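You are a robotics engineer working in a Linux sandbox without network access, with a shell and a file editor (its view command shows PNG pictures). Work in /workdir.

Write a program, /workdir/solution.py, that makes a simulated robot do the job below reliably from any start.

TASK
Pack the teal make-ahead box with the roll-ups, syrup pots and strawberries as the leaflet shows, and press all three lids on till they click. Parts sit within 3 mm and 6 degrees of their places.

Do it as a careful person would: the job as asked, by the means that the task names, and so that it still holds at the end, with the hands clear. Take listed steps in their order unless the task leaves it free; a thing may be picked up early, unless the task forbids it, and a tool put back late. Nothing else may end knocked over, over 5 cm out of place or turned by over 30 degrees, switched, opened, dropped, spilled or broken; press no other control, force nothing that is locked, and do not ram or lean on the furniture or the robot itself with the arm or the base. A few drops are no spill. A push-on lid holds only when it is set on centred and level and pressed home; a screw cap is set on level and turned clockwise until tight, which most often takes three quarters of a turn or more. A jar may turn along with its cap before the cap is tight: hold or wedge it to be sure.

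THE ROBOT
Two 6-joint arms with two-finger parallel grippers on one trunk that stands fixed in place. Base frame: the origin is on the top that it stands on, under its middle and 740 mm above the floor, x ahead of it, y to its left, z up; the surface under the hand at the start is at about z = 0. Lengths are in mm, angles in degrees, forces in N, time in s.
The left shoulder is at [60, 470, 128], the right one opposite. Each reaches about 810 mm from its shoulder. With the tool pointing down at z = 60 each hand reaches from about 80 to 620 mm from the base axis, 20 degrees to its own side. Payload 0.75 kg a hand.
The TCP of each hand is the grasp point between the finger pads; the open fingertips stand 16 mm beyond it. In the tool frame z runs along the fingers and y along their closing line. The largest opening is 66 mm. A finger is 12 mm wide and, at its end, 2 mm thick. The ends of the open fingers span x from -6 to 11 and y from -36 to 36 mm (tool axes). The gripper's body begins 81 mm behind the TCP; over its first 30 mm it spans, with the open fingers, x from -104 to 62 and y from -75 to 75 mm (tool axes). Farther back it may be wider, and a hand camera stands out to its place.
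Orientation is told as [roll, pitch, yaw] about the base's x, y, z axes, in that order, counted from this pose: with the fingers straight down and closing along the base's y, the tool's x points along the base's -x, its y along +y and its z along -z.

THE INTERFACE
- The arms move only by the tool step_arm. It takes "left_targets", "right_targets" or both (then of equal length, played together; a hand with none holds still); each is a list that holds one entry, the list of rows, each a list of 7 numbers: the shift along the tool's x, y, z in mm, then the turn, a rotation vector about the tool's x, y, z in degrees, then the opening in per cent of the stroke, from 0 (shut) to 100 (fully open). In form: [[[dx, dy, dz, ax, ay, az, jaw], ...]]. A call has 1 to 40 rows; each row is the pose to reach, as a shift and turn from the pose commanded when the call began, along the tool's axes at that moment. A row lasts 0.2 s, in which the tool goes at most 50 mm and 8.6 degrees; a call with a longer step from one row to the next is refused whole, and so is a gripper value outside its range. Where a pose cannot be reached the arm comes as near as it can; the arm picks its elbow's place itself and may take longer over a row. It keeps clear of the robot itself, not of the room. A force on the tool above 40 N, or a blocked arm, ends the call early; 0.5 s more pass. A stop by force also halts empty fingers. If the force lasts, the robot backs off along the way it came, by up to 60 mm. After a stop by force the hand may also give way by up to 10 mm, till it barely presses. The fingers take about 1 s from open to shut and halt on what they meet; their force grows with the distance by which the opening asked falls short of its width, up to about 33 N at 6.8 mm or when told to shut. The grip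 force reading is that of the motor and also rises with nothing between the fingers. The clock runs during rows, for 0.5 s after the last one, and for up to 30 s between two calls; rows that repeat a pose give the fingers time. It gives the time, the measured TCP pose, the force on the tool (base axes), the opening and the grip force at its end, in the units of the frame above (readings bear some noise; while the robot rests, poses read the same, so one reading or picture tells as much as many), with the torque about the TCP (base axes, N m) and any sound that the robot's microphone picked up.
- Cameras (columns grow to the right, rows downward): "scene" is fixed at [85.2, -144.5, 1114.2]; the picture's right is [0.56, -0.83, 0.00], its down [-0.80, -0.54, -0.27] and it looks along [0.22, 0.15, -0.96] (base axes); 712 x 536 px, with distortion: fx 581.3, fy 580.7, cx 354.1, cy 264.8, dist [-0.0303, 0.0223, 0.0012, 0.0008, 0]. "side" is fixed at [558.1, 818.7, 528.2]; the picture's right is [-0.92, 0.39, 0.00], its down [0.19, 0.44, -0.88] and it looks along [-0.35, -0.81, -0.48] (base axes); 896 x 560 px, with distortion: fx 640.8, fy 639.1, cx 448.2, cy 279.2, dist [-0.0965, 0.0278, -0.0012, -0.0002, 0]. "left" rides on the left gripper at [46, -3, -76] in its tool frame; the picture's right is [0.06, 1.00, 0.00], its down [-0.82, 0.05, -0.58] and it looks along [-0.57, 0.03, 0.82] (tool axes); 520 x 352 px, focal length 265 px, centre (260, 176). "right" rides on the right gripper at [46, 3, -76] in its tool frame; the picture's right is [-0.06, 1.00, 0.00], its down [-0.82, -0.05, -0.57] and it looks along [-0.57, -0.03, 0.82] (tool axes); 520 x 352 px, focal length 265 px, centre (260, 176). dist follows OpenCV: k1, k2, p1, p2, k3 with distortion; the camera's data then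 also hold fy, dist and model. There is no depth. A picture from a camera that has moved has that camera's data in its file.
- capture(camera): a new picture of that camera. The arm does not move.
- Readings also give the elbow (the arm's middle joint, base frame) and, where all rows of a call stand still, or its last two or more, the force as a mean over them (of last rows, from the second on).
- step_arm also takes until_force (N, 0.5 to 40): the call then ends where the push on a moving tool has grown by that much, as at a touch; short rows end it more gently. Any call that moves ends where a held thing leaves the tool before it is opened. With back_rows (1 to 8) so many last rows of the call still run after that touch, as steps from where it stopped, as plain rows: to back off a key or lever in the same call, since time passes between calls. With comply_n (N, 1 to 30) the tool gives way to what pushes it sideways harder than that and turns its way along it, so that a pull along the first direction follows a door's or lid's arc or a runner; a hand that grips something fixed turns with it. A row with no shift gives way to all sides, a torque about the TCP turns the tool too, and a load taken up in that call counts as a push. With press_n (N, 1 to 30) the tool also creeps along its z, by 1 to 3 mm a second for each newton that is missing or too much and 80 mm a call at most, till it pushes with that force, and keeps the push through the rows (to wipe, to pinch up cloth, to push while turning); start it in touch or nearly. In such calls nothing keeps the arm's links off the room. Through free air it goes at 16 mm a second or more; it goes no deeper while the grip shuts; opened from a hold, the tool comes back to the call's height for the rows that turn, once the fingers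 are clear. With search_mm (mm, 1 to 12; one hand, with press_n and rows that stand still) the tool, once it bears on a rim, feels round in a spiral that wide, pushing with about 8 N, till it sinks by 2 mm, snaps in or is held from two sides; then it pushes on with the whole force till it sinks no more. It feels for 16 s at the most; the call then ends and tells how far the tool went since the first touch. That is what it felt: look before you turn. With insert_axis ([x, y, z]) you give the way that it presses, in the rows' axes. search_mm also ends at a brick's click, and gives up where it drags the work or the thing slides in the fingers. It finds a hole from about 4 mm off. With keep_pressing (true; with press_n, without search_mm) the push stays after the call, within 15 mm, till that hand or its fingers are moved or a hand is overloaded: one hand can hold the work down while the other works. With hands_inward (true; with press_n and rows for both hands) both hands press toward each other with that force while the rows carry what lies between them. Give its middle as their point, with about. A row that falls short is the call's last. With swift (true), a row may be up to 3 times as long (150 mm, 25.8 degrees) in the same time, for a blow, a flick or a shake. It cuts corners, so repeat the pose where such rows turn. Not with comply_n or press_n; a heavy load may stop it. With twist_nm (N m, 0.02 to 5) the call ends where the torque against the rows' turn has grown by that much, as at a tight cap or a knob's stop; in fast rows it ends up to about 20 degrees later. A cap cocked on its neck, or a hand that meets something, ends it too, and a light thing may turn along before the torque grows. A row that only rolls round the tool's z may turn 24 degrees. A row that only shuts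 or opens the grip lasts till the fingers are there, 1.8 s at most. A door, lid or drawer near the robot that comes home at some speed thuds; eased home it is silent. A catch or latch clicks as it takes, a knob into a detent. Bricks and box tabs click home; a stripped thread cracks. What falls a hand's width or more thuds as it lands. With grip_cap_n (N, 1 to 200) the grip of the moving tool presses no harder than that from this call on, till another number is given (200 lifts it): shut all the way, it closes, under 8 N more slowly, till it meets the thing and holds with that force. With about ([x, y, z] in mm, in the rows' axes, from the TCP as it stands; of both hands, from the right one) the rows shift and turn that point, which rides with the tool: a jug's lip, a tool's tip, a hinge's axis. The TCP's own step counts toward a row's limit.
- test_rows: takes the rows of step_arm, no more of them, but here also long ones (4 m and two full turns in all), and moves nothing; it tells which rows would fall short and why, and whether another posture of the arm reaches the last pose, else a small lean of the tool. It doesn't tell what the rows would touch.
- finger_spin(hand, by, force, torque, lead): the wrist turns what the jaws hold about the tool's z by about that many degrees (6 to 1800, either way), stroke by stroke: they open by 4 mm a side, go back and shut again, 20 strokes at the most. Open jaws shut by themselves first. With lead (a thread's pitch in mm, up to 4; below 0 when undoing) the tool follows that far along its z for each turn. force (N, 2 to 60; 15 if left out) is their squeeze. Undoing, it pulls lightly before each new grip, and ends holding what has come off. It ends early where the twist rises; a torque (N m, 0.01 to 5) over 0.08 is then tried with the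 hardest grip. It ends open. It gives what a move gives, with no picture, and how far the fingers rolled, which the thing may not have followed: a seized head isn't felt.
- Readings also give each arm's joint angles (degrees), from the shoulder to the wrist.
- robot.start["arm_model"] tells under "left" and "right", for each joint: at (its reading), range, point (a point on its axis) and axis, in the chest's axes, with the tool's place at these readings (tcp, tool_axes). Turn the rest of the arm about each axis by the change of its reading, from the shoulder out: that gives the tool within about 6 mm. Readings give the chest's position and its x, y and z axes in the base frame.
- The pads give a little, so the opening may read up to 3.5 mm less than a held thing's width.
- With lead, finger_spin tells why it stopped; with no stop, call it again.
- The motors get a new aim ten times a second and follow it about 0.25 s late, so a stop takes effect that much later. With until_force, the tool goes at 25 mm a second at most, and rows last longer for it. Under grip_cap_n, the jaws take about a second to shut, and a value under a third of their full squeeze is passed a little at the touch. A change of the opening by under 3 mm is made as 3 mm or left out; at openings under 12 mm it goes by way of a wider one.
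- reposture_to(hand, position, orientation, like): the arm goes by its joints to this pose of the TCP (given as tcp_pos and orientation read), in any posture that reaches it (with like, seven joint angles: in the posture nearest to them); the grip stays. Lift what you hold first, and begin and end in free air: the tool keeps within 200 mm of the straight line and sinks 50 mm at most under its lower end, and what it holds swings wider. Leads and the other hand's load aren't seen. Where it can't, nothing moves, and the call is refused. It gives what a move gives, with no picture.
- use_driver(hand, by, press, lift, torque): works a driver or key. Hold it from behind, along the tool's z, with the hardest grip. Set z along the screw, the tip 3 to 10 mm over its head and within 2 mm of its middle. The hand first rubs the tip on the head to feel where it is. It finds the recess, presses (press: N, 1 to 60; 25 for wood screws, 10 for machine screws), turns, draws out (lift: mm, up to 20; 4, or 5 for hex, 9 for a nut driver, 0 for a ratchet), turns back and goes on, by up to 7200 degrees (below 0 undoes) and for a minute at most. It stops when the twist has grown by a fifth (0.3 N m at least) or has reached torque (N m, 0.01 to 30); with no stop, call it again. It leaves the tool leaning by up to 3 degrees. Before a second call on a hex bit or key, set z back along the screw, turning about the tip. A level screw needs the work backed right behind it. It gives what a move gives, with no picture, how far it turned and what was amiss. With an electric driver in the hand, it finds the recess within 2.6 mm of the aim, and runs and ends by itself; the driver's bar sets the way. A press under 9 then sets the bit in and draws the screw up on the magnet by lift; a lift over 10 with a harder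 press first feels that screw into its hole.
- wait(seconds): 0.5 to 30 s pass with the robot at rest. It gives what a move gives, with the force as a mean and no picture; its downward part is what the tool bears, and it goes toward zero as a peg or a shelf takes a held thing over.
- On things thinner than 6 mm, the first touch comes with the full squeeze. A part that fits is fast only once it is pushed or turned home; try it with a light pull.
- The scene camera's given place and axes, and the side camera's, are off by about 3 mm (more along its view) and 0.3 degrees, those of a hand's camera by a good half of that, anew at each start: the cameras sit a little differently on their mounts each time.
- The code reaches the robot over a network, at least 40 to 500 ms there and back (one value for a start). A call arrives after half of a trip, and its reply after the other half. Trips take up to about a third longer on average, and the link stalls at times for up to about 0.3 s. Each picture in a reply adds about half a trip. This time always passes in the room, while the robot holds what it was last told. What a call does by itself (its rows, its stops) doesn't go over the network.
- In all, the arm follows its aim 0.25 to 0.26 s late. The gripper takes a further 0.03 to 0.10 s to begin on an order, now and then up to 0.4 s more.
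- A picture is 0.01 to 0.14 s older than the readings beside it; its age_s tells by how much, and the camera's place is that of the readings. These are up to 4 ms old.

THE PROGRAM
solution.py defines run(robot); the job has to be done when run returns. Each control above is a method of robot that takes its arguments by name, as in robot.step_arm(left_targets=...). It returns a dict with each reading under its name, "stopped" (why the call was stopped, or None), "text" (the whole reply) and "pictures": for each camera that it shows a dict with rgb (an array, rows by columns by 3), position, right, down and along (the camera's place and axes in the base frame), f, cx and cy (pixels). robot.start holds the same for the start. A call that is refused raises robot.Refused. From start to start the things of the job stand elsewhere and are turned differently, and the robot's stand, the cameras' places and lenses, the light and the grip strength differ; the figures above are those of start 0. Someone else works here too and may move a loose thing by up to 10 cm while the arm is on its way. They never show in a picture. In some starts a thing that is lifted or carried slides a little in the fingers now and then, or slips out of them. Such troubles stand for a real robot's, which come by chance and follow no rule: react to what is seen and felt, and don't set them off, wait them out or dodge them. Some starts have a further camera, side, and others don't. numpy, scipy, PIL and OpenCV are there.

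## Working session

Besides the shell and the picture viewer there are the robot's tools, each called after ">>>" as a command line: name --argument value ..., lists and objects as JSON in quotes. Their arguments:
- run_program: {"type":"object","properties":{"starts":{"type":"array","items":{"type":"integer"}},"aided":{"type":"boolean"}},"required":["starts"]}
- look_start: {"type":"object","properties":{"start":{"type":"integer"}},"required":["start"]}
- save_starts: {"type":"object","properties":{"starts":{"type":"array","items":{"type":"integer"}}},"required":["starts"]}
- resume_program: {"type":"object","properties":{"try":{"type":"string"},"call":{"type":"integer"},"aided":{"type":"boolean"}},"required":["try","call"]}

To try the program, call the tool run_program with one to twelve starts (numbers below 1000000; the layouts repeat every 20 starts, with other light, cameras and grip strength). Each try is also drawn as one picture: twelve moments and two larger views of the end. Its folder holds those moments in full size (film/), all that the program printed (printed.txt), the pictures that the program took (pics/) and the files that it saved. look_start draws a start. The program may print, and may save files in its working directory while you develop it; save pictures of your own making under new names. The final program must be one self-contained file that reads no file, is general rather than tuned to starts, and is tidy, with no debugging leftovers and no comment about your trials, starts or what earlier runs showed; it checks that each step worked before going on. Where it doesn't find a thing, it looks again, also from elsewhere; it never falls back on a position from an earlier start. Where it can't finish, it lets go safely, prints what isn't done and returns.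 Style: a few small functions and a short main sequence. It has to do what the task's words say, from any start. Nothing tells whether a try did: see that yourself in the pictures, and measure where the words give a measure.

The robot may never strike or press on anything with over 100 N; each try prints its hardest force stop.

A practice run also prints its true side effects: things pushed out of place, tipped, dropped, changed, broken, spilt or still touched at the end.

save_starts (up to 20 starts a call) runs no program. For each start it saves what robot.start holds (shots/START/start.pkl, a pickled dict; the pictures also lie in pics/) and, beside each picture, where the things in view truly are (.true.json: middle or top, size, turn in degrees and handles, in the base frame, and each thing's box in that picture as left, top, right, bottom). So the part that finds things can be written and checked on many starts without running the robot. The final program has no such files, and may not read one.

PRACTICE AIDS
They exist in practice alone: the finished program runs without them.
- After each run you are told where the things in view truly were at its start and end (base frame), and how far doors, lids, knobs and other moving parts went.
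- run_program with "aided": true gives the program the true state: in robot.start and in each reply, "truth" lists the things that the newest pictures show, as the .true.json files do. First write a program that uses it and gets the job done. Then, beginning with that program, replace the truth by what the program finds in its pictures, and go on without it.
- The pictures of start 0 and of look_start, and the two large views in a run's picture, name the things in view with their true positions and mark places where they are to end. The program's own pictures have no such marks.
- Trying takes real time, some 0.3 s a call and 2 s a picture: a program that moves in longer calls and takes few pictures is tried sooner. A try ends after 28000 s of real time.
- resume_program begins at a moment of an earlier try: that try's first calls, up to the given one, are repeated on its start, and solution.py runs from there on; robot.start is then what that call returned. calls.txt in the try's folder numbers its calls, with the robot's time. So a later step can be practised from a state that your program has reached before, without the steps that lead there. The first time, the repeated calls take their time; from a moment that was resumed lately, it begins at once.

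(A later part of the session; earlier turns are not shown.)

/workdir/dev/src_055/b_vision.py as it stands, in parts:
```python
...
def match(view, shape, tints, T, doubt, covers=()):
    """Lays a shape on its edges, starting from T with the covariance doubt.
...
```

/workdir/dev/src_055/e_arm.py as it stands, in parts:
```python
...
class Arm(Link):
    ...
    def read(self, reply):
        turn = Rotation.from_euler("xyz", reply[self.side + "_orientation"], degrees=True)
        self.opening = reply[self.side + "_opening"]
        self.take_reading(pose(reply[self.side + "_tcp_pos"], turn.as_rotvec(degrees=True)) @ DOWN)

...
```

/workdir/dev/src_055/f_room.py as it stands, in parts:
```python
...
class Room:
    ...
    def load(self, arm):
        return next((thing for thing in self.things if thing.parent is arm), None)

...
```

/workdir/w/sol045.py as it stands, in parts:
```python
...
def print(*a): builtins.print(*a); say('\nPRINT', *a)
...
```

```bash
cd /workdir; python3 - <<'E'
import sys,glob,re,numpy as np
for d in sorted(glob.glob('/workdir/runs/05*')):
    try: L=open(d+'/trace.txt').read().split('\n')
    except Exception: continue
    out=[]
    for i,l in enumerate(L):
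        if l.startswith('-- let_go rack box'):
            m=re.match(r'\s+#\d+ t=\d+ (\w) \((\S+) (\S+) (\S+) \| (\S+)',L[i+1]); out.append('REL %s%s'%(m[1],m[5].split('.')[0]))
        if l.startswith('CHECK rack') and 'TRUE' in l:
            rel=[float(x) for x in re.search(r'rel \[(.*?)\]',l)[1].split()]; t=re.search(r'TRUE in box \((\S+) (\S+)',l)
            out.append('[%s %.1f %.1f | %.1f %.1f]'%(l.split()[2][0],rel[0],rel[1],float(t[1])+54.3,float(t[2])))
        if l.startswith('-- let_go roll-up rack'): out.append('r')
    print(d[-12:].replace('_start',':'),' '.join(out))
E
```

```text
050:127 REL l89 [F -1.4 0.6 | -1.7 1.0] REL l88 [F -1.0 1.1 | -1.7 0.0] REL l89 [T -0.2 0.2 | 0.3 -0.9] r r r r
050:128 REL l90 [T -0.5 -0.1 | -0.7 -0.0] r r [F -1.0 -1.8 | -0.7 -2.0] [F -1.0 -1.8 | -0.7 -2.0] REL l90 [T 0.2 -0.6 | 0.3 -0.1] r r r
050:130 REL l89 [T -1.0 -0.3 | -1.7 0.0] r r r r
050:132 REL l90 [T -0.9 -0.7 | -0.7 -1.0] r r r r
050:133 REL l90 [T -0.0 0.2 | 0.3 0.0] r r r r
050:135 REL l89 [F -0.2 1.3 | -0.7 1.0] REL l89 [F -0.9 1.2 | -0.7 1.0] REL l89 [T 0.4 0.5 | 0.3 0.0] r r r [F 1.6 -1.7 | 2.3 -2.0] [F 1.6 -1.7 | 2.3 -2.0] REL l89 [T -1.3 0.9 | -0.7 1.0] r r r
050:140 REL l89 [T -1.0 0.4 | -0.7 1.0] r r r r
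050:141 REL l90 [F -1.5 0.5 | -1.7 1.0] REL l90 [T -1.0 0.2 | -0.7 1.0] r r r r
050:143 REL l89 [T -0.6 0.5 | -0.7 0.0] r r r r r
050:144 REL l90 [T -1.0 0.4 | -1.7 0.0] r r r r
050:145 REL l90 [T -0.7 0.9 | -0.7 1.0] r r r r [F -1.3 1.3 | -0.7 1.0] [F -1.2 1.3 | -0.7 1.0] REL l90 [T -0.3 0.0 | 0.3 0.0]
050:146 REL l90 [T -1.4 0.1 | -1.7 0.0] r r r r [F -2.4 -1.2 | -1.7 -1.0] [F -2.4 -0.9 | -1.7 -1.0] REL l90 [T -0.2 -0.2 | 0.3 0.0]
s/051:0 
s/051:2 
s/052:0 
s/052:1 
/052:10 
/052:11 
s/052:2 
s/052:3 
s/052:4 
s/052:5 
s/052:6 
s/052:7 
s/052:8 
s/052:9 
s/053:0 
/053:12 
/053:13 
/053:14 
/053:15 
/053:16 
/053:17 
/053:18 
/053:19 
s/053:2 
s/053:3 
s/053:7 
054:147 
054:148 REL l89 [T -1.1 0.6 | -0.7 1.0] r r r r
054:149 
054:150 REL l89 [T -1.3 -0.5 | -0.7 -1.0] r r r r [F -2.0 -1.0 | -0.7 -1.0] [F -1.9 -0.7 | -0.7 -1.0] REL l89 [T -0.4 -0.1 | 0.3 -1.0]
054:151 REL l89 [T -0.1 -0.3 | 0.3 -0.9] r r r r
054:152 REL l90 [F 0.0 1.1 | 0.3 1.0] REL l90 [T -0.2 0.2 | -0.7 0.0] r r r r
054:153 REL l90 [T 0.2 -0.1 | 0.3 -0.1] r r r r
054:154 REL l90 [T -0.7 -0.9 | -1.7 -1.0] r r r r
054:155 REL l89 [T -1.6 -0.1 | -1.7 0.0] r r r r [F -2.4 -0.4 | -1.7 0.0] [F -2.3 -0.2 | -1.7 0.0] REL l89 [T -0.6 0.4 | 0.3 0.0]
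054:156 REL l89 [T -1.5 0.3 | -1.7 0.0] r r r [F -1.7 -1.6 | -1.7 -1.0] [F -2.0 -1.7 | -1.7 -1.0] REL l90 [T -1.0 0.4 | -0.7 0.0] r r r
054:157 REL l89 [F -1.7 0.2 | -1.7 -1.0] REL l90 [T -1.3 0.8 | -1.7 0.0] r r r r
054:158 REL l90 [F -1.9 0.2 | -1.7 0.0] REL l90 [T -0.9 -0.0 | -0.7 0.0] r r r r
055:147 REL l89 [T -0.3 0.3 | -0.7 1.0] r r r r
055:149 REL l90 [T -1.1 -0.3 | -1.7 0.0] r r r r r
055:159 REL l89 [T 0.1 -0.2 | 0.3 0.0] r r r r
055:160 REL l89 [T -1.4 -0.5 | -0.7 -1.0] r r [F -1.9 -1.6 | -0.7 -2.0] [F -1.7 -1.5 | -0.7 -2.0] REL l90 [T 1.3 -0.5 | 2.3 -1.0] r r r
055:161 REL l89 [T -0.7 -0.8 | -0.7 0.0] r r r r
055:162 REL l90 [T -0.8 0.3 | -0.7 0.0] r r r r
055:163 REL l89 [T 0.0 -0.9 | 0.3 -1.0] r r r r
055:164 REL l89 [T -0.1 0.4 | -0.7 1.0] r r r r
055:165 REL l90 [T -1.3 0.6 | -1.7 0.0] r r [F -2.1 0.9 | -1.7 0.0] [F -2.2 0.8 | -1.7 0.0] REL l90 [T -0.8 0.7 | 0.3 0.0] r r
055:166 REL l89 [T -0.7 -0.3 | -0.7 0.0] r r r r
055:167 REL l90 [T -1.5 0.1 | -1.7 0.0] r r r r
055:168 REL l89 [T -1.6 0.2 | -1.7 0.0] r r r r
```

```bash
cd /workdir; ls shots/0 shots/0/pics; python3 - <<'E'
import json,glob
f=glob.glob('/workdir/shots/0/pics/*scene*.true.json')[0]
d=json.load(open(f))
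if isinstance(d,dict):
    for k,v in d.items():
        if k!='things': print(k,v)
    d=d['things']
for t in d: print(t)
E
python3 dev/bstat.py 05 2>&1 | tail -30; cat dev/exp_rel2.py
```

```text
shots/0:
pics
start.pkl

shots/0/pics:
000_left.json
000_left.png
000_left.true.json
000_right.json
000_right.png
000_right.true.json
000_scene.json
000_scene.png
000_scene.true.json
000_side.json
000_side.png
000_side.true.json
time_s 0.0
{'name': 'make-ahead box', 'centre': [344.0, -11.0, 28.0], 'size': [230.0, 186.0, 56.0], 'yaw': -83.0, 'tilt': 0, 'foot_top_z': [0.0, 56.0], 'box': [297, 205, 447, 344]}
{'name': 'long divider', 'centre': [283.0, -260.0, 27.0], 'size': [177.0, 12.0, 46.0], 'yaw': -90.0, 'tilt': 0, 'foot_top_z': [4.0, 50.0], 'box': [424, 344, 437, 357]}
{'name': 'short divider', 'centre': [243.0, -225.0, 27.0], 'size': [100.0, 4.0, 46.0], 'yaw': -90.0, 'tilt': 0, 'foot_top_z': [4.0, 50.0], 'box': [414, 364, 438, 383]}
{'name': 'roll-up rack', 'centre': [395.0, 359.0, 24.0], 'size': [108.0, 172.0, 40.0], 'yaw': 87.0, 'tilt': 0, 'foot_top_z': [4.0, 45.0], 'box': [192, 119, 284, 206]}
{'name': 'french toast roll-up', 'centre': [484.0, 225.0, 22.0], 'size': [95.0, 25.0, 26.0], 'yaw': -90.0, 'tilt': 6, 'foot_top_z': [8.0, 36.0], 'box': [293, 142, 336, 176]}
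{'name': 'french toast roll-up', 'centre': [428.0, 225.0, 22.0], 'size': [95.0, 25.0, 26.0], 'yaw': -90.0, 'tilt': 6, 'foot_top_z': [8.0, 36.0], 'box': [276, 163, 321, 196]}
{'name': 'french toast roll-up', 'centre': [372.0, 225.0, 22.0], 'size': [95.0, 25.0, 26.0], 'yaw': -90.0, 'tilt': 6, 'foot_top_z': [8.0, 36.0], 'box': [260, 183, 304, 217]}
{'name': 'french toast roll-up', 'centre': [316.0, 225.0, 22.0], 'size': [95.0, 25.0, 26.0], 'yaw': -90.0, 'tilt': 6, 'foot_top_z': [8.0, 36.0], 'box': [244, 204, 289, 239]}
{'name': 'syrup pot', 'centre': [260.0, 410.0, 21.0], 'size': [42.0, 42.0, 33.0], 'yaw': -90.0, 'tilt': 0, 'foot_top_z': [4.0, 37.0], 'box': [164, 185, 188, 207]}
{'name': 'garnish strawberry', 'centre': [253.0, 260.0, 21.0], 'size': [43.0, 33.0, 32.0], 'yaw': -90.0, 'tilt': 0, 'foot_top_z': [5.0, 37.0], 'box': [222, 227, 243, 248]}
{'name': 'syrup pot', 'centre': [260.0, 335.0, 21.0], 'size': [42.0, 42.0, 33.0], 'yaw': -90.0, 'tilt': 0, 'foot_top_z': [5.0, 38.0], 'box': [193, 202, 217, 226]}
{'name': 'garnish strawberry', 'centre': [253.0, 185.0, 21.0], 'size': [43.0, 33.0, 32.0], 'yaw': -90.0, 'tilt': 0, 'foot_top_z': [5.0, 37.0], 'box': [253, 248, 273, 268]}
{'name': 'syrup pot lid', 'centre': [132.0, -285.0, 5.0], 'size': [48.0, 48.0, 10.0], 'yaw': 85.0, 'tilt': 0, 'foot_top_z': [0.0, 11.0], 'box': [419, 437, 446, 465]}
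{'name': 'syrup pot lid', 'centre': [264.0, -447.0, 9.0], 'size': [48.0, 48.0, 10.0], 'yaw': -79.0, 'tilt': 0, 'foot_top_z': [4.0, 15.0], 'box': [531, 427, 560, 455]}
{'name': 'make-ahead box lid', 'centre': [415.0, -315.0, 18.0], 'size': [237.0, 193.0, 27.0], 'yaw': -90.0, 'tilt': 0, 'foot_top_z': [4.0, 31.0], 'box': [459, 259, 602, 411]}
{'name': 'make-ahead box leaflet', 'centre': [630.0, -10.0, 133.0], 'size': [420.0, 193.0, 265.0], 'yaw': -90.0, 'tilt': 0, 'foot_top_z': [0.0, 265.0], 'box': [339, 18, 599, 258]}
054_start158  insert l z29.4 o40.6>44.4 d(0.3 0.3 -1.1) True  rel(0.6 0.5|0.0) true(35 -47|89) tilt 0>0
055_start147  insert l z29.9 o41.0>44.0 d(-0.7 0.1 -0.4) True  rel(0.1 -0.6|1.1) true(36 47|90) tilt 0>0
055_start147  insert l z29.5 o40.8>43.7 d(0.0 0.5 -1.6) True  rel(-0.4 -0.6|0.2) true(37 -47|90) tilt 0>0
055_start149  insert l z27.7 o40.1>44.0 d(-0.1 -1.0 -0.3) True  rel(0.3 -1.6|2.3) true(38 47|93) tilt 0>0
055_start149  insert l z28.8 o41.0>43.6 d(0.2 -0.3 -0.1) True  rel(0.5 -0.6|-0.6) true(38 -47|89) tilt 0>0
055_start159  insert l z28.8 o40.0>43.9 d(-0.1 0.2 -0.8) True  rel(-0.3 -1.5|1.4) true(38 47|91) tilt 0>0
055_start159  insert l z28.2 o41.0>43.6 d(0.8 0.2 -0.2) True  rel(0.6 -0.1|1.0) true(36 -46|90) tilt 0>0
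055_start160  insert l z28.7 o40.3>44.4 d(-0.1 -0.4 0.4) True  rel(-0.7 -1.4|1.1) true(38 47|91) tilt 0>0
055_start160  insert l z31.1 o40.8>43.7 d(1.7 0.0 0.3) False rel(2.2 -2.4|-1.6) true(39 -44|88) tilt 0>0
055_start160  shift  r z31.5 o39.8>43.9 d(0.9 0.1 0.4) True  rel(1.6 -0.4|-0.1) true(37 -45|90) tilt 0>0
055_start161  insert l z29.2 o40.6>43.8 d(-0.5 0.1 -0.6) True  rel(0.1 -0.1|1.1) true(36 47|90) tilt 0>0
055_start161  insert l z28.3 o41.3>44.1 d(0.8 0.0 -0.5) True  rel(-0.3 -0.9|1.0) true(36 -48|89) tilt 0>0
055_start162  insert l z28.1 o40.4>44.2 d(-0.7 0.1 -0.4) True  rel(-0.0 -0.1|0.2) true(36 47|90) tilt 0>0
055_start162  insert l z30.0 o40.4>44.4 d(-0.7 0.4 -1.4) False rel(-0.8 2.1|-4.0) true(32 -49|90) tilt 0>18
055_start162  shift  l z32.1 o40.9>43.9 d(0.0 0.0 0.3) True  rel(0.8 -0.3|-0.8) true(35 -48|95) tilt 18>18
055_start163  insert l z25.3 o40.8>41.8 d(0.4 -0.1 0.2) True  rel(-0.7 -0.8|0.7) true(37 47|91) tilt 0>0
055_start163  insert l z30.0 o40.4>44.4 d(0.0 0.1 0.2) True  rel(-1.1 -1.8|0.4) true(38 -48|90) tilt 0>0
055_start164  insert l z28.3 o40.9>42.9 d(-1.0 0.1 -0.6) True  rel(-0.9 -1.4|1.0) true(37 47|91) tilt 0>0
055_start164  insert l z28.5 o41.5>44.1 d(0.1 0.7 -1.2) True  rel(-0.2 -0.4|0.6) true(36 -47|90) tilt 0>0
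055_start165  insert l z28.9 o40.0>43.8 d(0.2 1.2 -1.2) True  rel(0.2 0.6|1.1) true(36 47|90) tilt 0>0
055_start165  insert l z27.5 o40.0>41.0 d(0.3 0.4 -0.5) True  rel(0.7 -0.6|0.4) true(37 -46|90) tilt 0>0
055_start166  insert l z27.3 o39.9>43.2 d(0.5 0.2 -0.6) True  rel(0.1 -0.8|1.4) true(37 47|91) tilt 0>0
055_start166  insert l z28.2 o39.3>41.6 d(1.4 0.3 -0.6) False rel(0.7 -2.6|0.6) true(38 -46|91) tilt 0>0
055_start166  shift  r z32.9 o39.6>44.6 d(0.8 -0.2 0.4) True  rel(1.5 0.3|3.0) true(35 -45|93) tilt 0>0
055_start167  insert l z27.4 o39.8>43.9 d(0.0 0.2 -0.3) True  rel(-0.0 -1.3|1.1) true(37 47|91) tilt 0>0
055_start167  insert l z28.5 o41.0>41.1 d(-0.1 1.1 0.0) True  rel(1.0 0.9|-0.9) true(35 -46|88) tilt 0>0
055_start168  insert l z28.0 o41.0>42.9 d(-0.8 -0.2 -1.1) True  rel(-0.9 -1.3|1.0) true(37 47|90) tilt 0>0
055_start168  insert l z28.5 o41.3>43.9 d(0.8 0.6 -1.6) True  rel(-0.2 -0.1|1.0) true(36 -47|91) tilt 0>0
insert 66 rolled 4 ok 57 unrolled but off 5
shift 8 rolled 1 ok 6 unrolled but off 2


VAR = dict(step=None)
_measure2 = Room.measure
Room.measure = lambda self, shot, thing, slacks=(): None if getattr(thing, 'fake', 0) else _measure2(self, shot, thing, slacks)


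def true_berry(thing):
    c = [t for t in DBG['truth'] or [] if t['name'] == 'garnish strawberry']
    return min(c, key=lambda t: norm(t['centre'] - thing.place()[:3, 3]))


def undo(room, seat, home):
    """truth-based righting on the tray"""
    b = seat.thing; sign = -1
    for k in range(5):
        find(room, b); arm, grip, _ = plan(room, seat)
        grip = min([level(*BERRY.holds[0]) @ level(yaw=s) @ DOWN @ pose((-PAD[0], 0, BERRY.past - PAD[2])) for s in (0, 180)], key=lambda g: abs(joint_angles(arm.side, upright(b.place()) @ g)[5]))
        if k == 0 and any(t['name'] == 'garnish strawberry' and norm(t['centre'] - b.place()[:3, 3]) < 30 for t in DBG['truth']) and true_berry(b)['tilt'] < 4: return True
        approach(room, arm, seat, grip); t = true_berry(b)
        if t['tilt'] < 4: return True
        if t['tilt'] > 50: return False
        if abs(t['tilt'] - 29) < 2: phi = 29
        else: phi = sign * t['tilt']
        P = level(*b.place()[:3, 3], t['yaw'])
        pick = P @ pose((0, 0, 8)) @ pose(turn=(-phi / 2, 0, 0)) @ pose((0, 0, -8)) @ grip
        arm.set_jaw(56); arm.move(backed(pick, 40), pace=10); arm.move(pick, pace=5); arm.settle(pick)
        arm.set_jaw(0, grip_cap_n=5); rel = inv(P) @ arm.pose
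        arm.move(raised(arm.pose, 8), pace=4, touch=True)
        goal = home @ pose((0, 0, 16)) @ pose(turn=(phi, 0, 0)) @ pose((0, 0, -15))
        arm.move(raised(goal @ rel, 7), pace=4); arm.move(goal @ rel, pace=2, touch=True)
        arm.set_jaw(47); b.rest(home, BERRY.doubt(2, .5, .5)); arm.move(backed(arm.pose, 80), pace=8)
        room.look(arm.side, b); t2 = true_berry(b); say('\nUNDO', t['tilt'], phi, t2['tilt'])
        if t2['tilt'] > t['tilt'] + 5: sign = -sign
    return False


def run(robot):
    import random
    try:
        robot = Spy(robot); room = Room(robot); seats = leaflet(); survey(room); seats[0].pose = free_spot(room)
        fill(room, seats[0], []); fakes = []
        for seat in seats:
            if seat.kind in (LONG, SHORT, POT, CAP):
                f = Thing(room.belief, seat.kind); f.restart(seat.base.pose @ seat.pose if seat.kind is CAP else seat.pose, np.zeros((6, 6)), room.box); f.fake = True; fakes.append(f)
        room.things += fakes
        def faking(on):
            for f in fakes: f.known = on
        S = [s for s in seats if s.kind is BERRY]; B = [t for t in room.things if t.kind is BERRY]
        for s, b in zip(S, B): s.thing = b; s.home = upright(b.place()); s.y = s.pose[1, 3]
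        rnd = random.Random(int(robot.start['left_tcp_pos'][0] * 1000)); t0 = time.time(); n = 0; start = DBG['calls']
        trials = TRIALS(); rnd.shuffle(trials)
        while trials and S and DBG['calls'] - start < LIMIT:
            DBG['log'].clear(); n += 1; seat = S[n % len(S)]; b = seat.thing
            try:
                VAR['step'] = None; faking(False); BERRY.holds = [(0, 0, 11.2, 90)]
                if b.held(): put_back(room, b.parent)
                find(room, room.box); find(room, b)
                if b.parent:
                    arm = room.arms['left']; grips = [level(-4, 0, 14.5, s) @ DOWN @ pose((-PAD[0], 0, 4 - PAD[2])) for s in (0, 180)]
                    grip = min(grips, key=lambda g: max(arm.strain(upright(b.place()) @ g), arm.strain(seat.home @ g)))
                    room.other(arm).park(); arm.jaw = STROKE; arm.travel(above(b, grip, 80)); insist(b, room.look(arm.side, room.box, b)[b] is not False)
                    pick_up(room, arm, b, grip); b.origin = raised(seat.home, 0.5); put_back(room, arm); room.look(arm.side, b)
                else: room.look('left', b)
                if not undo(room, seat, seat.home): S.remove(seat); print('gave up on a berry'); continue
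                drop, hop = trials.pop(); faking(True); off = np.array([rnd.choice((-2.5, 2.5)), rnd.uniform(-1, 1)]) * (rnd.random() < .5)
                seat.drop = drop; seat.pose = level(36.1 + off[0], seat.y + off[1], 4, 90); seat.tries = 0; VAR['hop'] = hop
                arm, grip, _ = plan(room, seat); approach(room, arm, seat, grip); pick_up(room, arm, b, grip)
                insert(room, arm, seat)
                for what in (drop, 'hop%s' % hop):
                    used = arm; arm, grip, _ = plan(room, seat); approach(room, arm, seat, grip); t = true_berry(b)
                    box = [true_pose(x) for x in DBG['truth'] if x['name'] == 'make-ahead box'][0]; T = inv(box) @ true_pose(t)
                    say('\nRES', 0, what, 44, 0, used.side, round(seat.y), 'true %.1f %.1f %.0f tilt %s' % (*(T - seat.pose)[:2, 3], heading(T) - 90, t['tilt']))
                    if t['tilt'] > 7 or what != drop: break
                    seat.pose = level(36.1, seat.y, 4, 90); shift(room, arm, seat, grip)
            except Setback as e:
                say('\nSetback', e); VAR['step'] = None; recover(room)
        finish(room)
    except Exception: print(traceback.format_exc())
```

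```bash
cd /workdir; cat dev/exp_rel.py | head -90; cat dev/relsum.py; cat dev/exp_t.py; grep -l "^RES" runs/*/trace.txt
```

```text
VAR = dict(step=None)
_open_up = open_up
def open_up(arm, jaw):
    if VAR['step']:
        arm.set_jaw(arm.opening + VAR['step']); VAR['o'] = arm.opening
        arm.move(arm.pose @ pose((0, 0, -13)), pace=4, touch=True)
    else:
        _open_up(arm, jaw)


_measure2 = Room.measure
Room.measure = lambda self, shot, thing, slacks=(): None if getattr(thing, 'fake', 0) else _measure2(self, shot, thing, slacks)


def true_berry(thing):
    c = [t for t in DBG['truth'] or [] if t['name'] == 'garnish strawberry']
    return min(c, key=lambda t: norm(t['centre'] - thing.place()[:3, 3]))


def undo(room, seat, home):
    """truth-based righting on the tray"""
    b = seat.thing; sign = -1
    for k in range(5):
        find(room, b); arm, grip, _ = plan(room, seat)
        grip = min([level(*BERRY.holds[0]) @ level(yaw=s) @ DOWN @ pose((-PAD[0], 0, BERRY.past - PAD[2])) for s in (0, 180)], key=lambda g: abs(joint_angles(arm.side, upright(b.place()) @ g)[5]))
        if k == 0 and any(t['name'] == 'garnish strawberry' and norm(t['centre'] - b.place()[:3, 3]) < 30 for t in DBG['truth']) and true_berry(b)['tilt'] < 4: return True
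        approach(room, arm, seat, grip); t = true_berry(b)
        if t['tilt'] < 4: return True
        if t['tilt'] > 50: return False
        if abs(t['tilt'] - 29) < 2: phi = 29
        else: phi = sign * t['tilt']
        P = level(*b.place()[:3, 3], t['yaw'])
        pick = P @ pose((0, 0, 8)) @ pose(turn=(-phi / 2, 0, 0)) @ pose((0, 0, -8)) @ grip
        arm.set_jaw(56); arm.move(backed(pick, 40), pace=10); arm.move(pick, pace=5); arm.settle(pick)
        arm.set_jaw(0, grip_cap_n=5); rel = inv(P) @ arm.pose
        arm.move(raised(arm.pose, 8), pace=4, touch=True)
        goal = home @ pose((0, 0, 16)) @ pose(turn=(phi, 0, 0)) @ pose((0, 0, -15))
        arm.move(raised(goal @ rel, 7), pace=4); arm.move(goal @ rel, pace=2, touch=True)
        arm.set_jaw(47); b.rest(home, BERRY.doubt(2, .5, .5)); arm.move(backed(arm.pose, 80), pace=8)
        room.look(arm.side, b); t2 = true_berry(b); say('\nUNDO', t['tilt'], phi, t2['tilt'])
        if t2['tilt'] > t['tilt'] + 5: sign = -sign
    return False


def run(robot):
    import random
    try:
        robot = Spy(robot); room = Room(robot); seats = leaflet(); survey(room); seats[0].pose = free_spot(room)
        fill(room, seats[0], []); fakes = []
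        for seat in seats:
            if seat.kind in (LONG, SHORT, POT, CAP):
                f = Thing(room.belief, seat.kind); f.restart(seat.base.pose @ seat.pose if seat.kind is CAP else seat.pose, np.zeros((6, 6)), room.box); f.fake = True; fakes.append(f)
        room.things += fakes
        def faking(on):
            for f in fakes: f.known = on
        S = [s for s in seats if s.kind is BERRY]; B = [t for t in room.things if t.kind is BERRY]
        for s, b in zip(S, B): s.thing = b; s.home = upright(b.place()); s.y = s.pose[1, 3]
        rnd = random.Random(int(robot.start['left_tcp_pos'][0] * 1000)); t0 = time.time(); n = 0; start = DBG['calls']
        trials = TRIALS(); rnd.shuffle(trials)
        while trials and S and DBG['calls'] - start < LIMIT:
            DBG['log'].clear(); n += 1; seat = S[n % len(S)]; b = seat.thing
            try:
                VAR['step'] = None; faking(False); BERRY.holds = [(0, 0, 11.2, 90)]
                if b.held(): put_back(room, b.parent)
                find(room, room.box); find(room, b)
                if b.parent:
                    arm = room.arms['left']; grips = [level(-4, 0, 14.5, s) @ DOWN @ pose((-PAD[0], 0, 4 - PAD[2])) for s in (0, 180)]
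                    grip = min(grips, key=lambda g: max(arm.strain(upright(b.place()) @ g), arm.strain(seat.home @ g)))
                    room.other(arm).park(); arm.jaw = STROKE; arm.travel(above(b, grip, 80)); insist(b, room.look(arm.side, room.box, b)[b] is not False)
                    pick_up(room, arm, b, grip); b.origin = raised(seat.home, 0.5); put_back(room, arm); room.look(arm.side, b)
                else: room.look('left', b)
                if not undo(room, seat, seat.home): S.remove(seat); print('gave up on a berry'); continue
                up, drop, step, lean = v = trials.pop(); faking(True)
                BERRY.holds = [(0, 0, 11.2 + up, 90)]; seat.drop = drop; seat.pose = level(36.1, seat.y, 4, 90) @ pose(turn=(lean, 0, 0)); seat.tries = 0
                arm, grip, _ = plan(room, seat); approach(room, arm, seat, grip); pick_up(room, arm, b, grip)
                VAR['step'] = step; insert(room, arm, seat); VAR['step'] = None
                room.look(arm.side, room.box, b); t = true_berry(b)
                box = [true_pose(x) for x in DBG['truth'] if x['name'] == 'make-ahead box'][0]; T = inv(box) @ true_pose(t)
                say('\nRES', *v, arm.side, round(seat.y), 'true %.1f %.1f %.0f tilt %s' % (T[0, 3] - 36.1, T[1, 3] - seat.y, heading(T) - 90, t['tilt']))
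            except Setback as e:
                say('\nSetback', e); VAR['step'] = None; recover(room)
        finish(room)
    except Exception: print(traceback.format_exc())
import sys,glob,re,collections
import numpy as np
R=[]
for pat in sys.argv[1:]:
  for f in sorted(glob.glob(f'/workdir/runs/{pat}*/trace.txt')):
    L=open(f).read().split('\n'); pend=None
    for i,l in enumerate(L):
        if l.startswith('-- let_go strawberry box'):
            held=[x for x in L[:i] if x.startswith('  #')][-1]
            g=lambda x:[float(v) for v in re.search(r'[lr] \(([-\d.]+) ([-\d.]+) ([-\d.]+) \|.*tilt ([\d.]+)\) o([\d.]+)',x).groups()]
            pend=g(held),g(L[i+1]),g(L[i+2]),re.search(r'#(\d+)',L[i+1]).group(1)
        if l.startswith('RES'):
            w=l.split(); R.append(dict(run=f.split('/')[-2],drop=w[2],step=w[3],lean=w[4],arm=w[5],y=w[6],dx=float(w[8]),dy=float(w[9]),yaw=float(w[10]),tilt=float(w[12]),z=pend[0][2],o0=pend[0][4],o1=pend[1][4],rise=pend[2][2]-pend[1][2],call=pend[3]))
def show(name,S):
    if not S: return
    ok=[r for r in S if r['tilt']<8]
    print('%-26s n=%3d rolled %2d  off %2d  dx %.1f±%.1f dy %.1f±%.1f z %.1f'%(name,len(S),len(S)-len(ok),sum(np.hypot(r['dx'],r['dy'])>2.5 for r in ok),*[f([r[k] for r in ok]) for k in('dx','dy') for f in(np.mean,np.std)],np.mean([r['z'] for r in S])))
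show('all',R)
for keys in (['drop'],['step'],['lean'],['y'],['arm'],['step','drop'],['step','lean']):
    for v in sorted({tuple(r[k] for k in keys) for r in R}): show(str(keys)+' '.join(v),[r for r in R if tuple(r[k] for k in keys)==v])
for r in R:
    if r['tilt']>=8: print(*r.values())
LIMIT = 900
def TRIALS(): return [(drop, hop) for drop in (4.6, 5.8) for hop in (2.5, 3.5, 4.8)] * 5
runs/052_start0/trace.txt
runs/052_start1/trace.txt
runs/052_start10/trace.txt
runs/052_start11/trace.txt
runs/052_start2/trace.txt
runs/052_start3/trace.txt
runs/052_start4/trace.txt
runs/052_start5/trace.txt
runs/052_start6/trace.txt
runs/052_start7/trace.txt
runs/052_start8/trace.txt
runs/052_start9/trace.txt
runs/053_start0/trace.txt
runs/053_start12/trace.txt
runs/053_start13/trace.txt
runs/053_start14/trace.txt
runs/053_start15/trace.txt
runs/053_start16/trace.txt
runs/053_start17/trace.txt
runs/053_start18/trace.txt
runs/053_start19/trace.txt
runs/053_start2/trace.txt
runs/053_start3/trace.txt
runs/053_start7/trace.txt
```

```bash
cd /workdir; python3 dev/relsum.py 052 | cut -c1-150 | head -90; echo; python3 dev/relsum.py 053 | cut -c1-150 | head -70; grep -h UNDO runs/05[23]*/trace.txt | sort | uniq -c | sort -rn | head -30
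```

```text
all                        n=159 rolled 20  off 15  dx -0.1±1.3 dy -0.0±1.0 z 27.1
['drop']2                  n= 47 rolled 10  off  6  dx 0.0±1.7 dy 0.2±1.0 z 25.1
['drop']3.6                n= 55 rolled  7  off  5  dx 0.2±1.2 dy -0.2±0.9 z 27.2
['drop']5.2                n= 57 rolled  3  off  4  dx -0.3±1.1 dy 0.0±1.1 z 28.8
['step']3.2                n= 77 rolled  5  off  3  dx -0.2±1.1 dy -0.3±0.9 z 27.1
['step']None               n= 82 rolled 15  off 12  dx 0.1±1.5 dy 0.3±1.1 z 27.2
['lean']-4                 n= 80 rolled 16  off  8  dx -0.1±1.3 dy -0.1±1.0 z 27.2
['lean']0                  n= 79 rolled  4  off  7  dx 0.0±1.3 dy 0.0±1.0 z 27.1
['y']-47                   n= 83 rolled 11  off  9  dx -0.1±1.4 dy 0.3±1.0 z 26.9
['y']47                    n= 76 rolled  9  off  6  dx -0.0±1.3 dy -0.3±0.9 z 27.4
['arm']left                n=159 rolled 20  off 15  dx -0.1±1.3 dy -0.0±1.0 z 27.1
['step', 'drop']3.2 2      n= 25 rolled  5  off  2  dx -0.1±1.3 dy -0.1±0.8 z 25.2
['step', 'drop']3.2 3.6    n= 25 rolled  0  off  1  dx -0.2±1.0 dy -0.3±0.8 z 27.0
['step', 'drop']3.2 5.2    n= 27 rolled  0  off  0  dx -0.3±0.9 dy -0.3±0.9 z 28.9
['step', 'drop']None 2     n= 22 rolled  5  off  4  dx 0.1±2.0 dy 0.6±1.0 z 24.9
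['step', 'drop']None 3.6   n= 30 rolled  7  off  4  dx 0.5±1.3 dy -0.0±1.1 z 27.3
['step', 'drop']None 5.2   n= 30 rolled  3  off  4  dx -0.3±1.1 dy 0.3±1.1 z 28.7
['step', 'lean']3.2 -4     n= 34 rolled  3  off  1  dx -0.3±1.2 dy -0.4±0.7 z 27.0
['step', 'lean']3.2 0      n= 43 rolled  2  off  2  dx -0.1±1.0 dy -0.1±1.0 z 27.2
['step', 'lean']None -4    n= 46 rolled 13  off  7  dx 0.0±1.4 dy 0.3±1.1 z 27.3
['step', 'lean']None 0     n= 36 rolled  2  off  5  dx 0.2±1.6 dy 0.2±1.0 z 27.0
052_start0 3.6 None -4 left 47 -5.3 -1.5 2.0 29.0 26.6 40.1 44.2 7.600000000000001 481
052_start0 5.2 None 0 left 47 -4.1 -2.0 5.0 18.0 29.2 40.1 46.9 69.9 589
052_start0 2 None -4 left 47 -8.3 -3.5 4.0 29.0 25.9 40.5 44.5 6.799999999999997 682
052_start10 2 3.2 -4 left -47 -7.3 3.5 3.0 29.0 24.6 40.4 43.4 11.599999999999998 674
052_start2 2 None -4 left -47 5.3 -0.5 -2.0 27.0 24.4 41.2 42.4 8.600000000000001 95
052_start2 2 None -4 left -47 4.2 -1.4 -3.0 39.0 24.6 41.2 42.4 10.900000000000002 196
052_start2 3.6 None -4 left 47 -0.6 -4.2 4.0 17.0 27.5 40.8 42.4 9.700000000000003 368
052_start2 2 None -4 left -47 -0.8 -4.9 1.0 18.0 23.6 40.8 41.2 8.400000000000002 762
052_start3 3.6 None -4 left -47 -3.1 0.0 1.0 18.0 27.2 41.2 43.7 7.899999999999999 95
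052_start3 3.6 None -4 left 47 -1.1 -5.0 4.0 13.0 26.4 40.6 44.2 3.3000000000000007 131
052_start4 2 None 0 left 47 -8.5 -2.9 6.0 29.0 26.1 40.3 44.5 7.5 352
052_start4 5.2 None -4 left 47 -6.7 -2.5 6.0 29.0 28.1 40.0 44.6 9.900000000000002 557
052_start6 3.6 None -4 left 47 -8.4 -5.5 6.0 29.0 25.6 40.5 41.7 7.300000000000001 424
052_start6 2 3.2 -4 left -47 -11.1 5.0 1.0 17.0 26.1 40.5 43.5 12.200000000000003 581
052_start7 2 3.2 0 left -47 5.9 0.0 -4.0 28.0 24.5 41.2 42.2 11.600000000000001 93
052_start7 5.2 None -4 left 47 -4.5 -5.9 8.0 29.0 28.2 39.9 44.6 4.799999999999997 320
052_start8 3.6 None -4 left -47 -4.3 -2.9 2.0 18.0 27.7 40.9 44.3 11.600000000000001 173
052_start9 3.6 None -4 left -47 -8.1 -1.0 6.0 29.0 26.3 40.7 43.9 9.000000000000004 94
052_start9 2 3.2 -4 left -47 -4.2 -1.5 1.0 18.0 25.8 40.7 43.6 14.200000000000003 374
052_start9 2 3.2 0 left -47 -2.4 5.6 2.0 20.0 24.3 40.7 43.6 15.100000000000001 780

all                        n=284 rolled 53  off 12  dx 0.1±1.2 dy 0.2±0.8 z 31.1
['drop']4.6                n= 77 rolled  8  off  4  dx 0.4±1.0 dy -0.0±0.7 z 27.9
['drop']5.8                n= 73 rolled  4  off  4  dx 0.3±1.4 dy -0.1±0.8 z 29.1
['drop']hop2.5             n= 48 rolled 12  off  2  dx -0.3±1.0 dy 0.4±0.9 z 33.3
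['drop']hop3.5             n= 45 rolled 18  off  1  dx -0.3±1.0 dy 0.6±0.7 z 33.8
['drop']hop4.8             n= 41 rolled 11  off  1  dx -0.5±0.8 dy 0.5±0.8 z 35.3
['step']44                 n=284 rolled 53  off 12  dx 0.1±1.2 dy 0.2±0.8 z 31.1
['lean']0                  n=284 rolled 53  off 12  dx 0.1±1.2 dy 0.2±0.8 z 31.1
['y']-47                   n=168 rolled 30  off  5  dx 0.1±1.0 dy 0.2±0.8 z 31.1
['y']47                    n=116 rolled 23  off  7  dx 0.0±1.4 dy 0.1±0.8 z 31.2
['arm']left                n=204 rolled 25  off  8  dx 0.3±1.1 dy 0.0±0.8 z 30.0
['arm']right               n= 80 rolled 28  off  4  dx -0.6±1.1 dy 0.6±0.8 z 34.0
['step', 'drop']44 4.6     n= 77 rolled  8  off  4  dx 0.4±1.0 dy -0.0±0.7 z 27.9
['step', 'drop']44 5.8     n= 73 rolled  4  off  4  dx 0.3±1.4 dy -0.1±0.8 z 29.1
['step', 'drop']44 hop2.5  n= 48 rolled 12  off  2  dx -0.3±1.0 dy 0.4±0.9 z 33.3
['step', 'drop']44 hop3.5  n= 45 rolled 18  off  1  dx -0.3±1.0 dy 0.6±0.7 z 33.8
['step', 'drop']44 hop4.8  n= 41 rolled 11  off  1  dx -0.5±0.8 dy 0.5±0.8 z 35.3
['step', 'lean']44 0       n=284 rolled 53  off 12  dx 0.1±1.2 dy 0.2±0.8 z 31.1
053_start0 hop4.8 44 0 right -47 -0.1 -2.0 4.0 18.0 36.5 36.0 43.9 12.299999999999997 118
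053_start0 hop4.8 44 0 right -47 -8.1 -3.0 7.0 29.0 35.9 39.1 44.2 13.200000000000003 217
053_start0 4.6 44 0 left -47 -6.1 -4.0 8.0 29.0 30.0 40.5 44.5 13.8 418
053_start0 hop4.8 44 0 right -47 -8.1 -4.0 8.0 29.0 35.8 38.8 43.9 13.5 597
053_start0 hop3.5 44 0 right -47 -4.1 -4.0 2.0 18.0 34.4 39.1 44.2 13.100000000000001 694
053_start0 hop4.8 44 0 right -47 -6.1 -3.0 6.0 29.0 37.9 34.0 43.9 14.799999999999997 1006
053_start12 hop4.8 44 0 right 47 -8.1 -4.0 7.0 29.0 35.7 38.3 44.3 14.299999999999997 848
053_start13 hop3.5 44 0 right 47 -3.1 -1.0 3.0 18.0 34.1 39.1 44.1 12.0 161
053_start13 hop2.5 44 0 right -47 -5.1 -1.0 3.0 18.0 34.1 40.3 44.3 13.299999999999997 230
053_start13 hop2.5 44 0 right -47 -2.1 -3.0 6.0 18.0 36.2 36.9 43.9 13.699999999999996 565
053_start13 hop2.5 44 0 right 47 -5.1 -2.0 2.0 18.0 33.3 39.4 44.5 14.300000000000004 802
053_start13 hop3.5 44 0 right 47 -6.3 -2.5 6.0 29.0 34.9 37.6 44.6 12.299999999999997 979
053_start14 hop3.5 44 0 left 47 -3.1 -2.0 3.0 18.0 32.7 39.4 44.4 11.299999999999997 172
053_start14 hop3.5 44 0 left -47 -5.1 -1.0 5.0 29.0 40.1 32.6 44.6 9.0 257
053_start14 hop2.5 44 0 left -47 -4.1 -3.0 5.0 29.0 38.7 34.1 43.9 11.300000000000004 470
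053_start14 hop4.8 44 0 left -47 -3.1 -4.0 5.0 29.0 38.0 34.8 44.9 9.399999999999999 640
053_start15 4.6 44 0 left 47 4.9 -2.0 -1.0 16.0 30.6 40.6 44.6 11.700000000000003 153
053_start15 hop3.5 44 0 right -47 -5.1 -3.0 5.0 18.0 35.6 38.0 43.9 13.300000000000004 224
053_start15 hop2.5 44 0 right 47 -9.1 -2.0 7.0 29.0 32.7 39.9 43.9 14.0 481
053_start15 hop3.5 44 0 right 47 -4.1 -3.0 2.0 18.0 32.6 38.9 43.9 13.5 632
053_start15 hop2.5 44 0 right 47 -4.1 -2.0 2.0 18.0 33.1 38.9 44.2 12.600000000000001 799
053_start16 4.6 44 0 left -47 -6.6 -3.6 9.0 29.0 28.2 40.3 44.5 12.899999999999999 100
053_start16 hop4.8 44 0 left -47 -3.1 -2.0 7.0 18.0 33.2 39.2 44.2 11.700000000000003 200
053_start16 hop2.5 44 0 left -47 -4.1 -3.0 6.0 29.0 38.1 33.9 44.0 12.199999999999996 328
053_start16 hop2.5 44 0 left -47 -6.1 -3.0 5.0 29.0 33.2 39.2 44.2 12.5 450
053_start16 hop3.5 44 0 left -47 -3.1 -3.0 1.0 18.0 33.8 39.2 44.2 13.199999999999996 661
053_start16 4.6 44 0 left -47 -4.6 -2.1 1.0 18.0 28.0 40.3 44.5 13.099999999999998 741
053_start16 5.8 44 0 left -47 -3.6 -2.2 7.0 18.0 31.5 40.6 44.5 14.500000000000004 939
053_start17 4.6 44 0 left -47 -3.6 -2.3 9.0 29.0 27.7 40.6 42.4 15.100000000000001 353
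053_start17 hop4.8 44 0 right 47 -3.3 -2.6 2.0 18.0 34.0 39.8 43.8 13.900000000000006 425
053_start17 hop2.5 44 0 right -47 -4.0 -3.6 1.0 18.0 34.4 38.8 44.8 12.5 509
053_start17 hop4.8 44 0 right 47 -7.3 -2.5 8.0 29.0 34.9 39.0 44.0 12.200000000000003 607
053_start17 hop3.5 44 0 right 47 -4.3 -2.5 3.0 18.0 33.6 39.8 43.8 12.800000000000004 788
053_start17 hop3.5 44 0 right -47 -4.1 -1.0 1.0 18.0 33.0 39.0 44.0 12.899999999999999 1004
053_start18 hop2.5 44 0 left -47 -8.2 -4.5 5.0 29.0 33.4 39.3 44.4 12.5 437
053_start18 5.8 44 0 left 47 -6.8 -4.5 8.0 29.0 30.5 39.8 44.7 13.600000000000001 485
053_start18 5.8 44 0 left 47 -8.9 -3.5 13.0 29.0 31.8 40.0 44.0 12.7 956
053_start19 hop3.5 44 0 right -47 -9.2 -3.5 5.0 29.0 31.8 40.2 44.3 13.599999999999994 112
053_start19 hop3.5 44 0 right 47 -4.9 -1.4 5.0 18.0 34.7 39.2 44.0 13.600000000000001 165
053_start19 4.6 44 0 left -47 -4.3 -0.5 6.0 18.0 28.5 40.5 44.0 13.5 418
053_start19 hop3.5 44 0 right 47 -3.9 -2.4 1.0 18.0 35.9 34.6 44.6 12.899999999999999 484
053_start19 5.8 44 0 left -47 -5.3 0.5 7.0 18.0 29.1 40.5 44.3 12.8 580
053_start19 hop4.8 44 0 right 47 -4.9 -2.4 4.0 18.0 35.5 38.9 44.0 14.200000000000003 680
053_start19 hop3.5 44 0 right 47 -4.9 -3.4 3.0 18.0 33.7 39.4 44.6 13.5 910
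053_start2 hop3.5 44 0 left -47 -4.1 -3.0 2.0 18.0 32.3 39.6 44.8 11.300000000000004 227
053_start2 hop3.5 44 0 left -47 -3.9 -1.6 3.0 18.0 31.6 40.0 44.0 10.699999999999996 392
053_start3 hop2.5 44 0 right 47 -9.1 -3.0 4.0 29.0 33.5 38.9 43.9 14.0 169
053_start3 hop3.5 44 0 right -47 -6.0 -2.5 2.0 18.0 33.5 40.2 44.2 12.900000000000006 236
053_start3 hop4.8 44 0 right 47 -3.3 -1.6 4.0 18.0 34.9 39.0 44.0 12.799999999999997 487
053_start3 4.6 44 0 left -47 -3.4 -1.8 1.0 18.0 26.0 40.6 43.7 13.099999999999998 703
053_start7 hop3.5 44 0 left 47 -3.1 -4.0 4.0 18.0 34.4 39.6 44.6 12.200000000000003 125
053_start7 hop2.5 44 0 left 47 -3.7 -1.8 5.0 18.0 31.8 39.3 44.6 11.800000000000004 537
     67 UNDO 29 29 0
     33 UNDO 18 -18 29
     26 UNDO 29 29 29
      8 UNDO 29 29 18
      6 UNDO 39 -39 0
      6 UNDO 18 18 0
      1 UNDO 8 8 0
      1 UNDO 29 29 8
      1 UNDO 18 -18 18
```

```bash
cd /workdir; grep -n "LOOK\|^--\|CHECK" runs/055_start162/trace.txt | awk '/fill strawberry/{f=1} f' | cut -c1-110 | head -70
```

```text
635:-- fill strawberry
636:-- approach strawberry left
639:LOOK 194 #508 left 0.3s: box ERR(5.5 0.8 -0.3|0.4); roll-up ERR(5.9 1.2 0.2|0.5); strawberry ERR(5.9 0.9 -
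641:LOOK 195 #510 left 0.3s: box ERR(5.5 0.8 -0.3|0.4); roll-up ERR(5.4 1.5 0.2|-0.7); roll-up ERR(5.9 1.2 0.2
642:CHECK strawberry False offset [254.82   1.44  88.85] tries 0 rel [  9.8 254.6   1.4   0.    0.  -88.9]
643:-- grasp strawberry left
646:LOOK 196 #513 left 0.2s: box ERR(5.5 0.8 -0.3|0.4); strawberry ERR(5.9 0.8 -0.5|1.6); strawberry <0.96/0.9
650:LOOK 197 #517 left 0.2s: box ERR(5.5 0.8 -0.3|0.4); strawberry ERR(5.9 0.8 -0.5|1.6); strawberry <0.87/0.8
651:-- insert strawberry left
652:-- carry strawberry left
655:LOOK 198 #520 left 0.5s: box <0.93/0.84/2 0.91/0.87/0> ERR(5.5 0.9 -0.3|0.4); pot lid ERR(5.3 0.5 1.5|0.0)
656:LOOK 199 #521 right 0.8s: box <0.91/0.80/1 0.92/0.81/1> ERR(5.5 0.9 -0.3|0.4); rack ERR(6.0 1.4 0.4|0.3); 
659:LOOK 200 #524 left 0.5s: box <0.92/0.88/0 0.91/0.88/0> ERR(5.5 0.9 -0.3|0.4); rack ERR(6.0 1.3 0.4|0.3); p
660:LOOK 201 #525 right 0.6s: box <0.88/0.76/0 0.89/0.77/0> ERR(5.5 0.9 -0.3|0.4); pot lid ERR(5.3 0.5 1.4|0.0
663:LOOK 202 #528 left 0.5s: box <0.83/0.80/0 0.84/0.80/0> ERR(5.4 1.0 -0.3|0.4); rack ERR(6.0 1.4 0.4|0.2); p
664:LOOK 203 #529 right 0.6s: box <0.89/0.77/0 0.89/0.77/0> ERR(5.4 0.9 -0.3|0.4); pot lid ERR(5.2 0.6 1.4|0.0
665:-- let_go strawberry box left
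669:-- approach strawberry left
671:LOOK 204 #534 left 0.7s: box <0.95/0.86/0 0.94/0.86/0> ERR(5.6 1.3 -0.3|0.4); box lid ERR(5.9 -0.1 0.0|-0.
673:LOOK 205 #536 left 0.5s: box <0.83/0.81/1 0.85/0.81/1> ERR(5.6 1.1 -0.3|0.4); rack ERR(6.1 1.6 0.4|0.2); p
674:LOOK 206 #537 right 0.7s: box <0.92/0.81/1 0.92/0.81/1> ERR(5.5 1.1 -0.3|0.4); rack ERR(6.0 1.6 0.4|0.2); 
675:CHECK strawberry True offset [0.14 0.29 0.23] tries 1 rel [-0.  -0.1  0.3  0.   0.1  0.2] TRUE in box (36.
676:-- fill strawberry
677:-- approach strawberry left
680:LOOK 207 #540 left 0.2s: box ERR(5.5 1.1 -0.3|0.4); strawberry <1.00/1.00/0 1.00/1.00/0> ERR(5.9 0.8 -0.5|
682:LOOK 208 #542 left 0.1s: strawberry <1.00/1.00/0 1.00/1.00/0> ERR(5.9 0.8 -0.5|1.5)
683:CHECK strawberry False offset [345.56   0.85  88.85] tries 0 rel [104.1 329.5   0.8   0.1   0.  -88.9]
684:-- grasp strawberry left
687:LOOK 209 #545 left 0.1s: strawberry <0.99/0.99/1 0.99/0.99/0> ERR(5.9 0.8 -0.5|1.5)
691:LOOK 210 #549 left 0.1s: strawberry <0.82/0.82/1 0.85/0.85/0> ERR(6.3 1.2 -0.1|1.8)
692:-- insert strawberry left
693:-- carry strawberry left
696:LOOK 211 #552 left 0.4s: box <0.97/0.89/1 0.97/0.90/0> ERR(5.6 1.0 -0.3|0.4); rack ERR(6.1 1.5 0.4|0.2); p
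697:LOOK 212 #553 right 0.8s: box <0.92/0.83/2 0.92/0.83/1> ERR(5.6 1.0 -0.3|0.4); rack ERR(6.1 1.4 0.4|0.3); 
700:LOOK 213 #556 left 0.4s: box <0.99/0.96/0 1.00/0.96/0> ERR(5.6 0.9 -0.3|0.4); rack ERR(6.1 1.4 0.4|0.3); p
701:LOOK 214 #557 right 0.7s: box <0.92/0.82/1 0.92/0.83/1> ERR(5.6 0.9 -0.3|0.4); rack ERR(6.1 1.4 0.4|0.3); 
704:LOOK 215 #560 left 0.5s: box <1.00/0.89/0 1.00/0.90/0> ERR(5.7 1.1 -0.3|0.4); rack ERR(6.2 1.5 0.4|0.3); p
705:LOOK 216 #561 right 0.7s: box <0.92/0.82/1 0.92/0.82/0> ERR(5.7 1.0 -0.3|0.4); rack ERR(6.2 1.5 0.4|0.3); 
706:-- let_go strawberry box left
710:-- approach strawberry left
712:LOOK 217 #566 left 0.7s: box <0.96/0.88/0 0.96/0.88/0> ERR(5.6 1.0 -0.3|0.4); rack ERR(6.1 1.4 0.4|0.3); r
714:LOOK 218 #568 left 0.5s: box <0.96/0.87/0 0.96/0.87/0> ERR(5.6 1.0 -0.3|0.4); rack ERR(6.1 1.4 0.4|0.3); p
715:LOOK 219 #569 right 0.8s: box <0.94/0.86/1 0.94/0.86/1> ERR(5.7 1.0 -0.3|0.4); rack ERR(6.2 1.4 0.4|0.3); 
716:CHECK strawberry False offset [2.24 0.04 3.98] tries 1 rel [-0.8  2.1 -0.1 -0.4 -0.3 -4. ] TRUE in box (32
717:-- shift strawberry left
718:-- grasp strawberry left
721:LOOK 220 #572 left 0.4s: box ERR(5.7 1.1 -0.3|0.4); rack ERR(6.1 1.5 0.4|0.3); pot lid ERR(5.6 0.7 0.9|0.0
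725:LOOK 221 #576 left 0.4s: box <1.00/0.89/0 1.00/0.89/0> ERR(5.7 0.8 -0.3|0.4); rack ERR(6.2 1.3 0.4|0.3); p
726:LOOK 222 #577 right 0.7s: box <0.92/0.81/1 0.92/0.82/0> ERR(5.7 0.9 -0.3|0.4); rack ERR(6.2 1.3 0.4|0.3); 
730:-- let_go strawberry box left
734:-- approach strawberry left
736:LOOK 223 #585 left 0.7s: box <0.94/0.87/1 0.92/0.86/0> ERR(5.7 1.7 -0.3|0.4); rack ERR(6.2 2.1 0.4|0.4); r
738:LOOK 224 #587 left 0.5s: box <0.93/0.88/1 0.93/0.87/0> ERR(5.7 1.4 -0.3|0.4); rack ERR(6.1 1.8 0.4|0.4); p
739:LOOK 225 #588 right 0.7s: box <0.92/0.84/1 0.92/0.84/1> ERR(5.7 1.3 -0.3|0.4); rack ERR(6.1 1.7 0.4|0.4); 
740:CHECK strawberry True offset [0.83 0.16 0.85] tries 2 rel [ 0.8 -0.3  0.  -0.1 -0.3 -0.8] TRUE in box (35.
743:LOOK 226 #591 left 0.9s: box <0.77/0.75/1 0.80/0.76/0> ERR(5.8 1.2 -0.3|0.4); rack <0.89/0.89/1 0.89/0.89/
746:LOOK 227 #594 right 0.9s: box <0.78/0.78/1 0.77/0.75/1> ERR(5.7 1.1 -0.3|0.4); rack <0.82/0.76/0 0.84/0.78
747:-- fill box lid
748:-- approach box lid right
751:LOOK 228 #597 right 0.3s: box ERR(5.8 1.1 -0.3|0.4); box lid <0.86/0.86/1 0.85/0.85/0> ERR(5.8 -0.0 0.0|-0
753:LOOK 229 #599 right 0.3s: box ERR(5.8 1.1 -0.3|0.4); box lid <0.98/0.98/1 0.99/0.99/0> ERR(5.8 -0.1 0.0|-0
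754:CHECK box lid False offset [339.03 -44.4    1.88] tries 0 rel [257.7 220.3 -44.5  -0.1   0.  178.1]
755:-- grasp box lid right
758:LOOK 230 #602 right 0.2s: box lid <1.00/1.00/0 1.00/1.00/0> ERR(5.8 -0.1 0.0|-0.5)
762:LOOK 231 #606 right 0.2s: box lid <0.99/0.99/1 0.99/0.99/0> ERR(5.5 -0.4 0.2|-0.4)
763:-- insert box lid right
764:-- carry box lid right
767:LOOK 232 #609 right 0.3s: box <0.95/0.95/1 0.97/0.97/0> ERR(5.7 1.1 -0.3|0.4); box lid <0.91/0.91/0 0.90/0
768:LOOK 233 #610 left 0.7s: box <0.95/0.89/3 0.95/0.91/2> ERR(5.7 1.1 -0.3|0.4); rack ERR(6.2 1.5 0.4|0.3); r
770:LOOK 234 #612 right 0.2s: box ?? <->; box lid <0.90/0.90/0 0.90/0.90/0> ERR(5.8 1.6 0.3|0.2)
```

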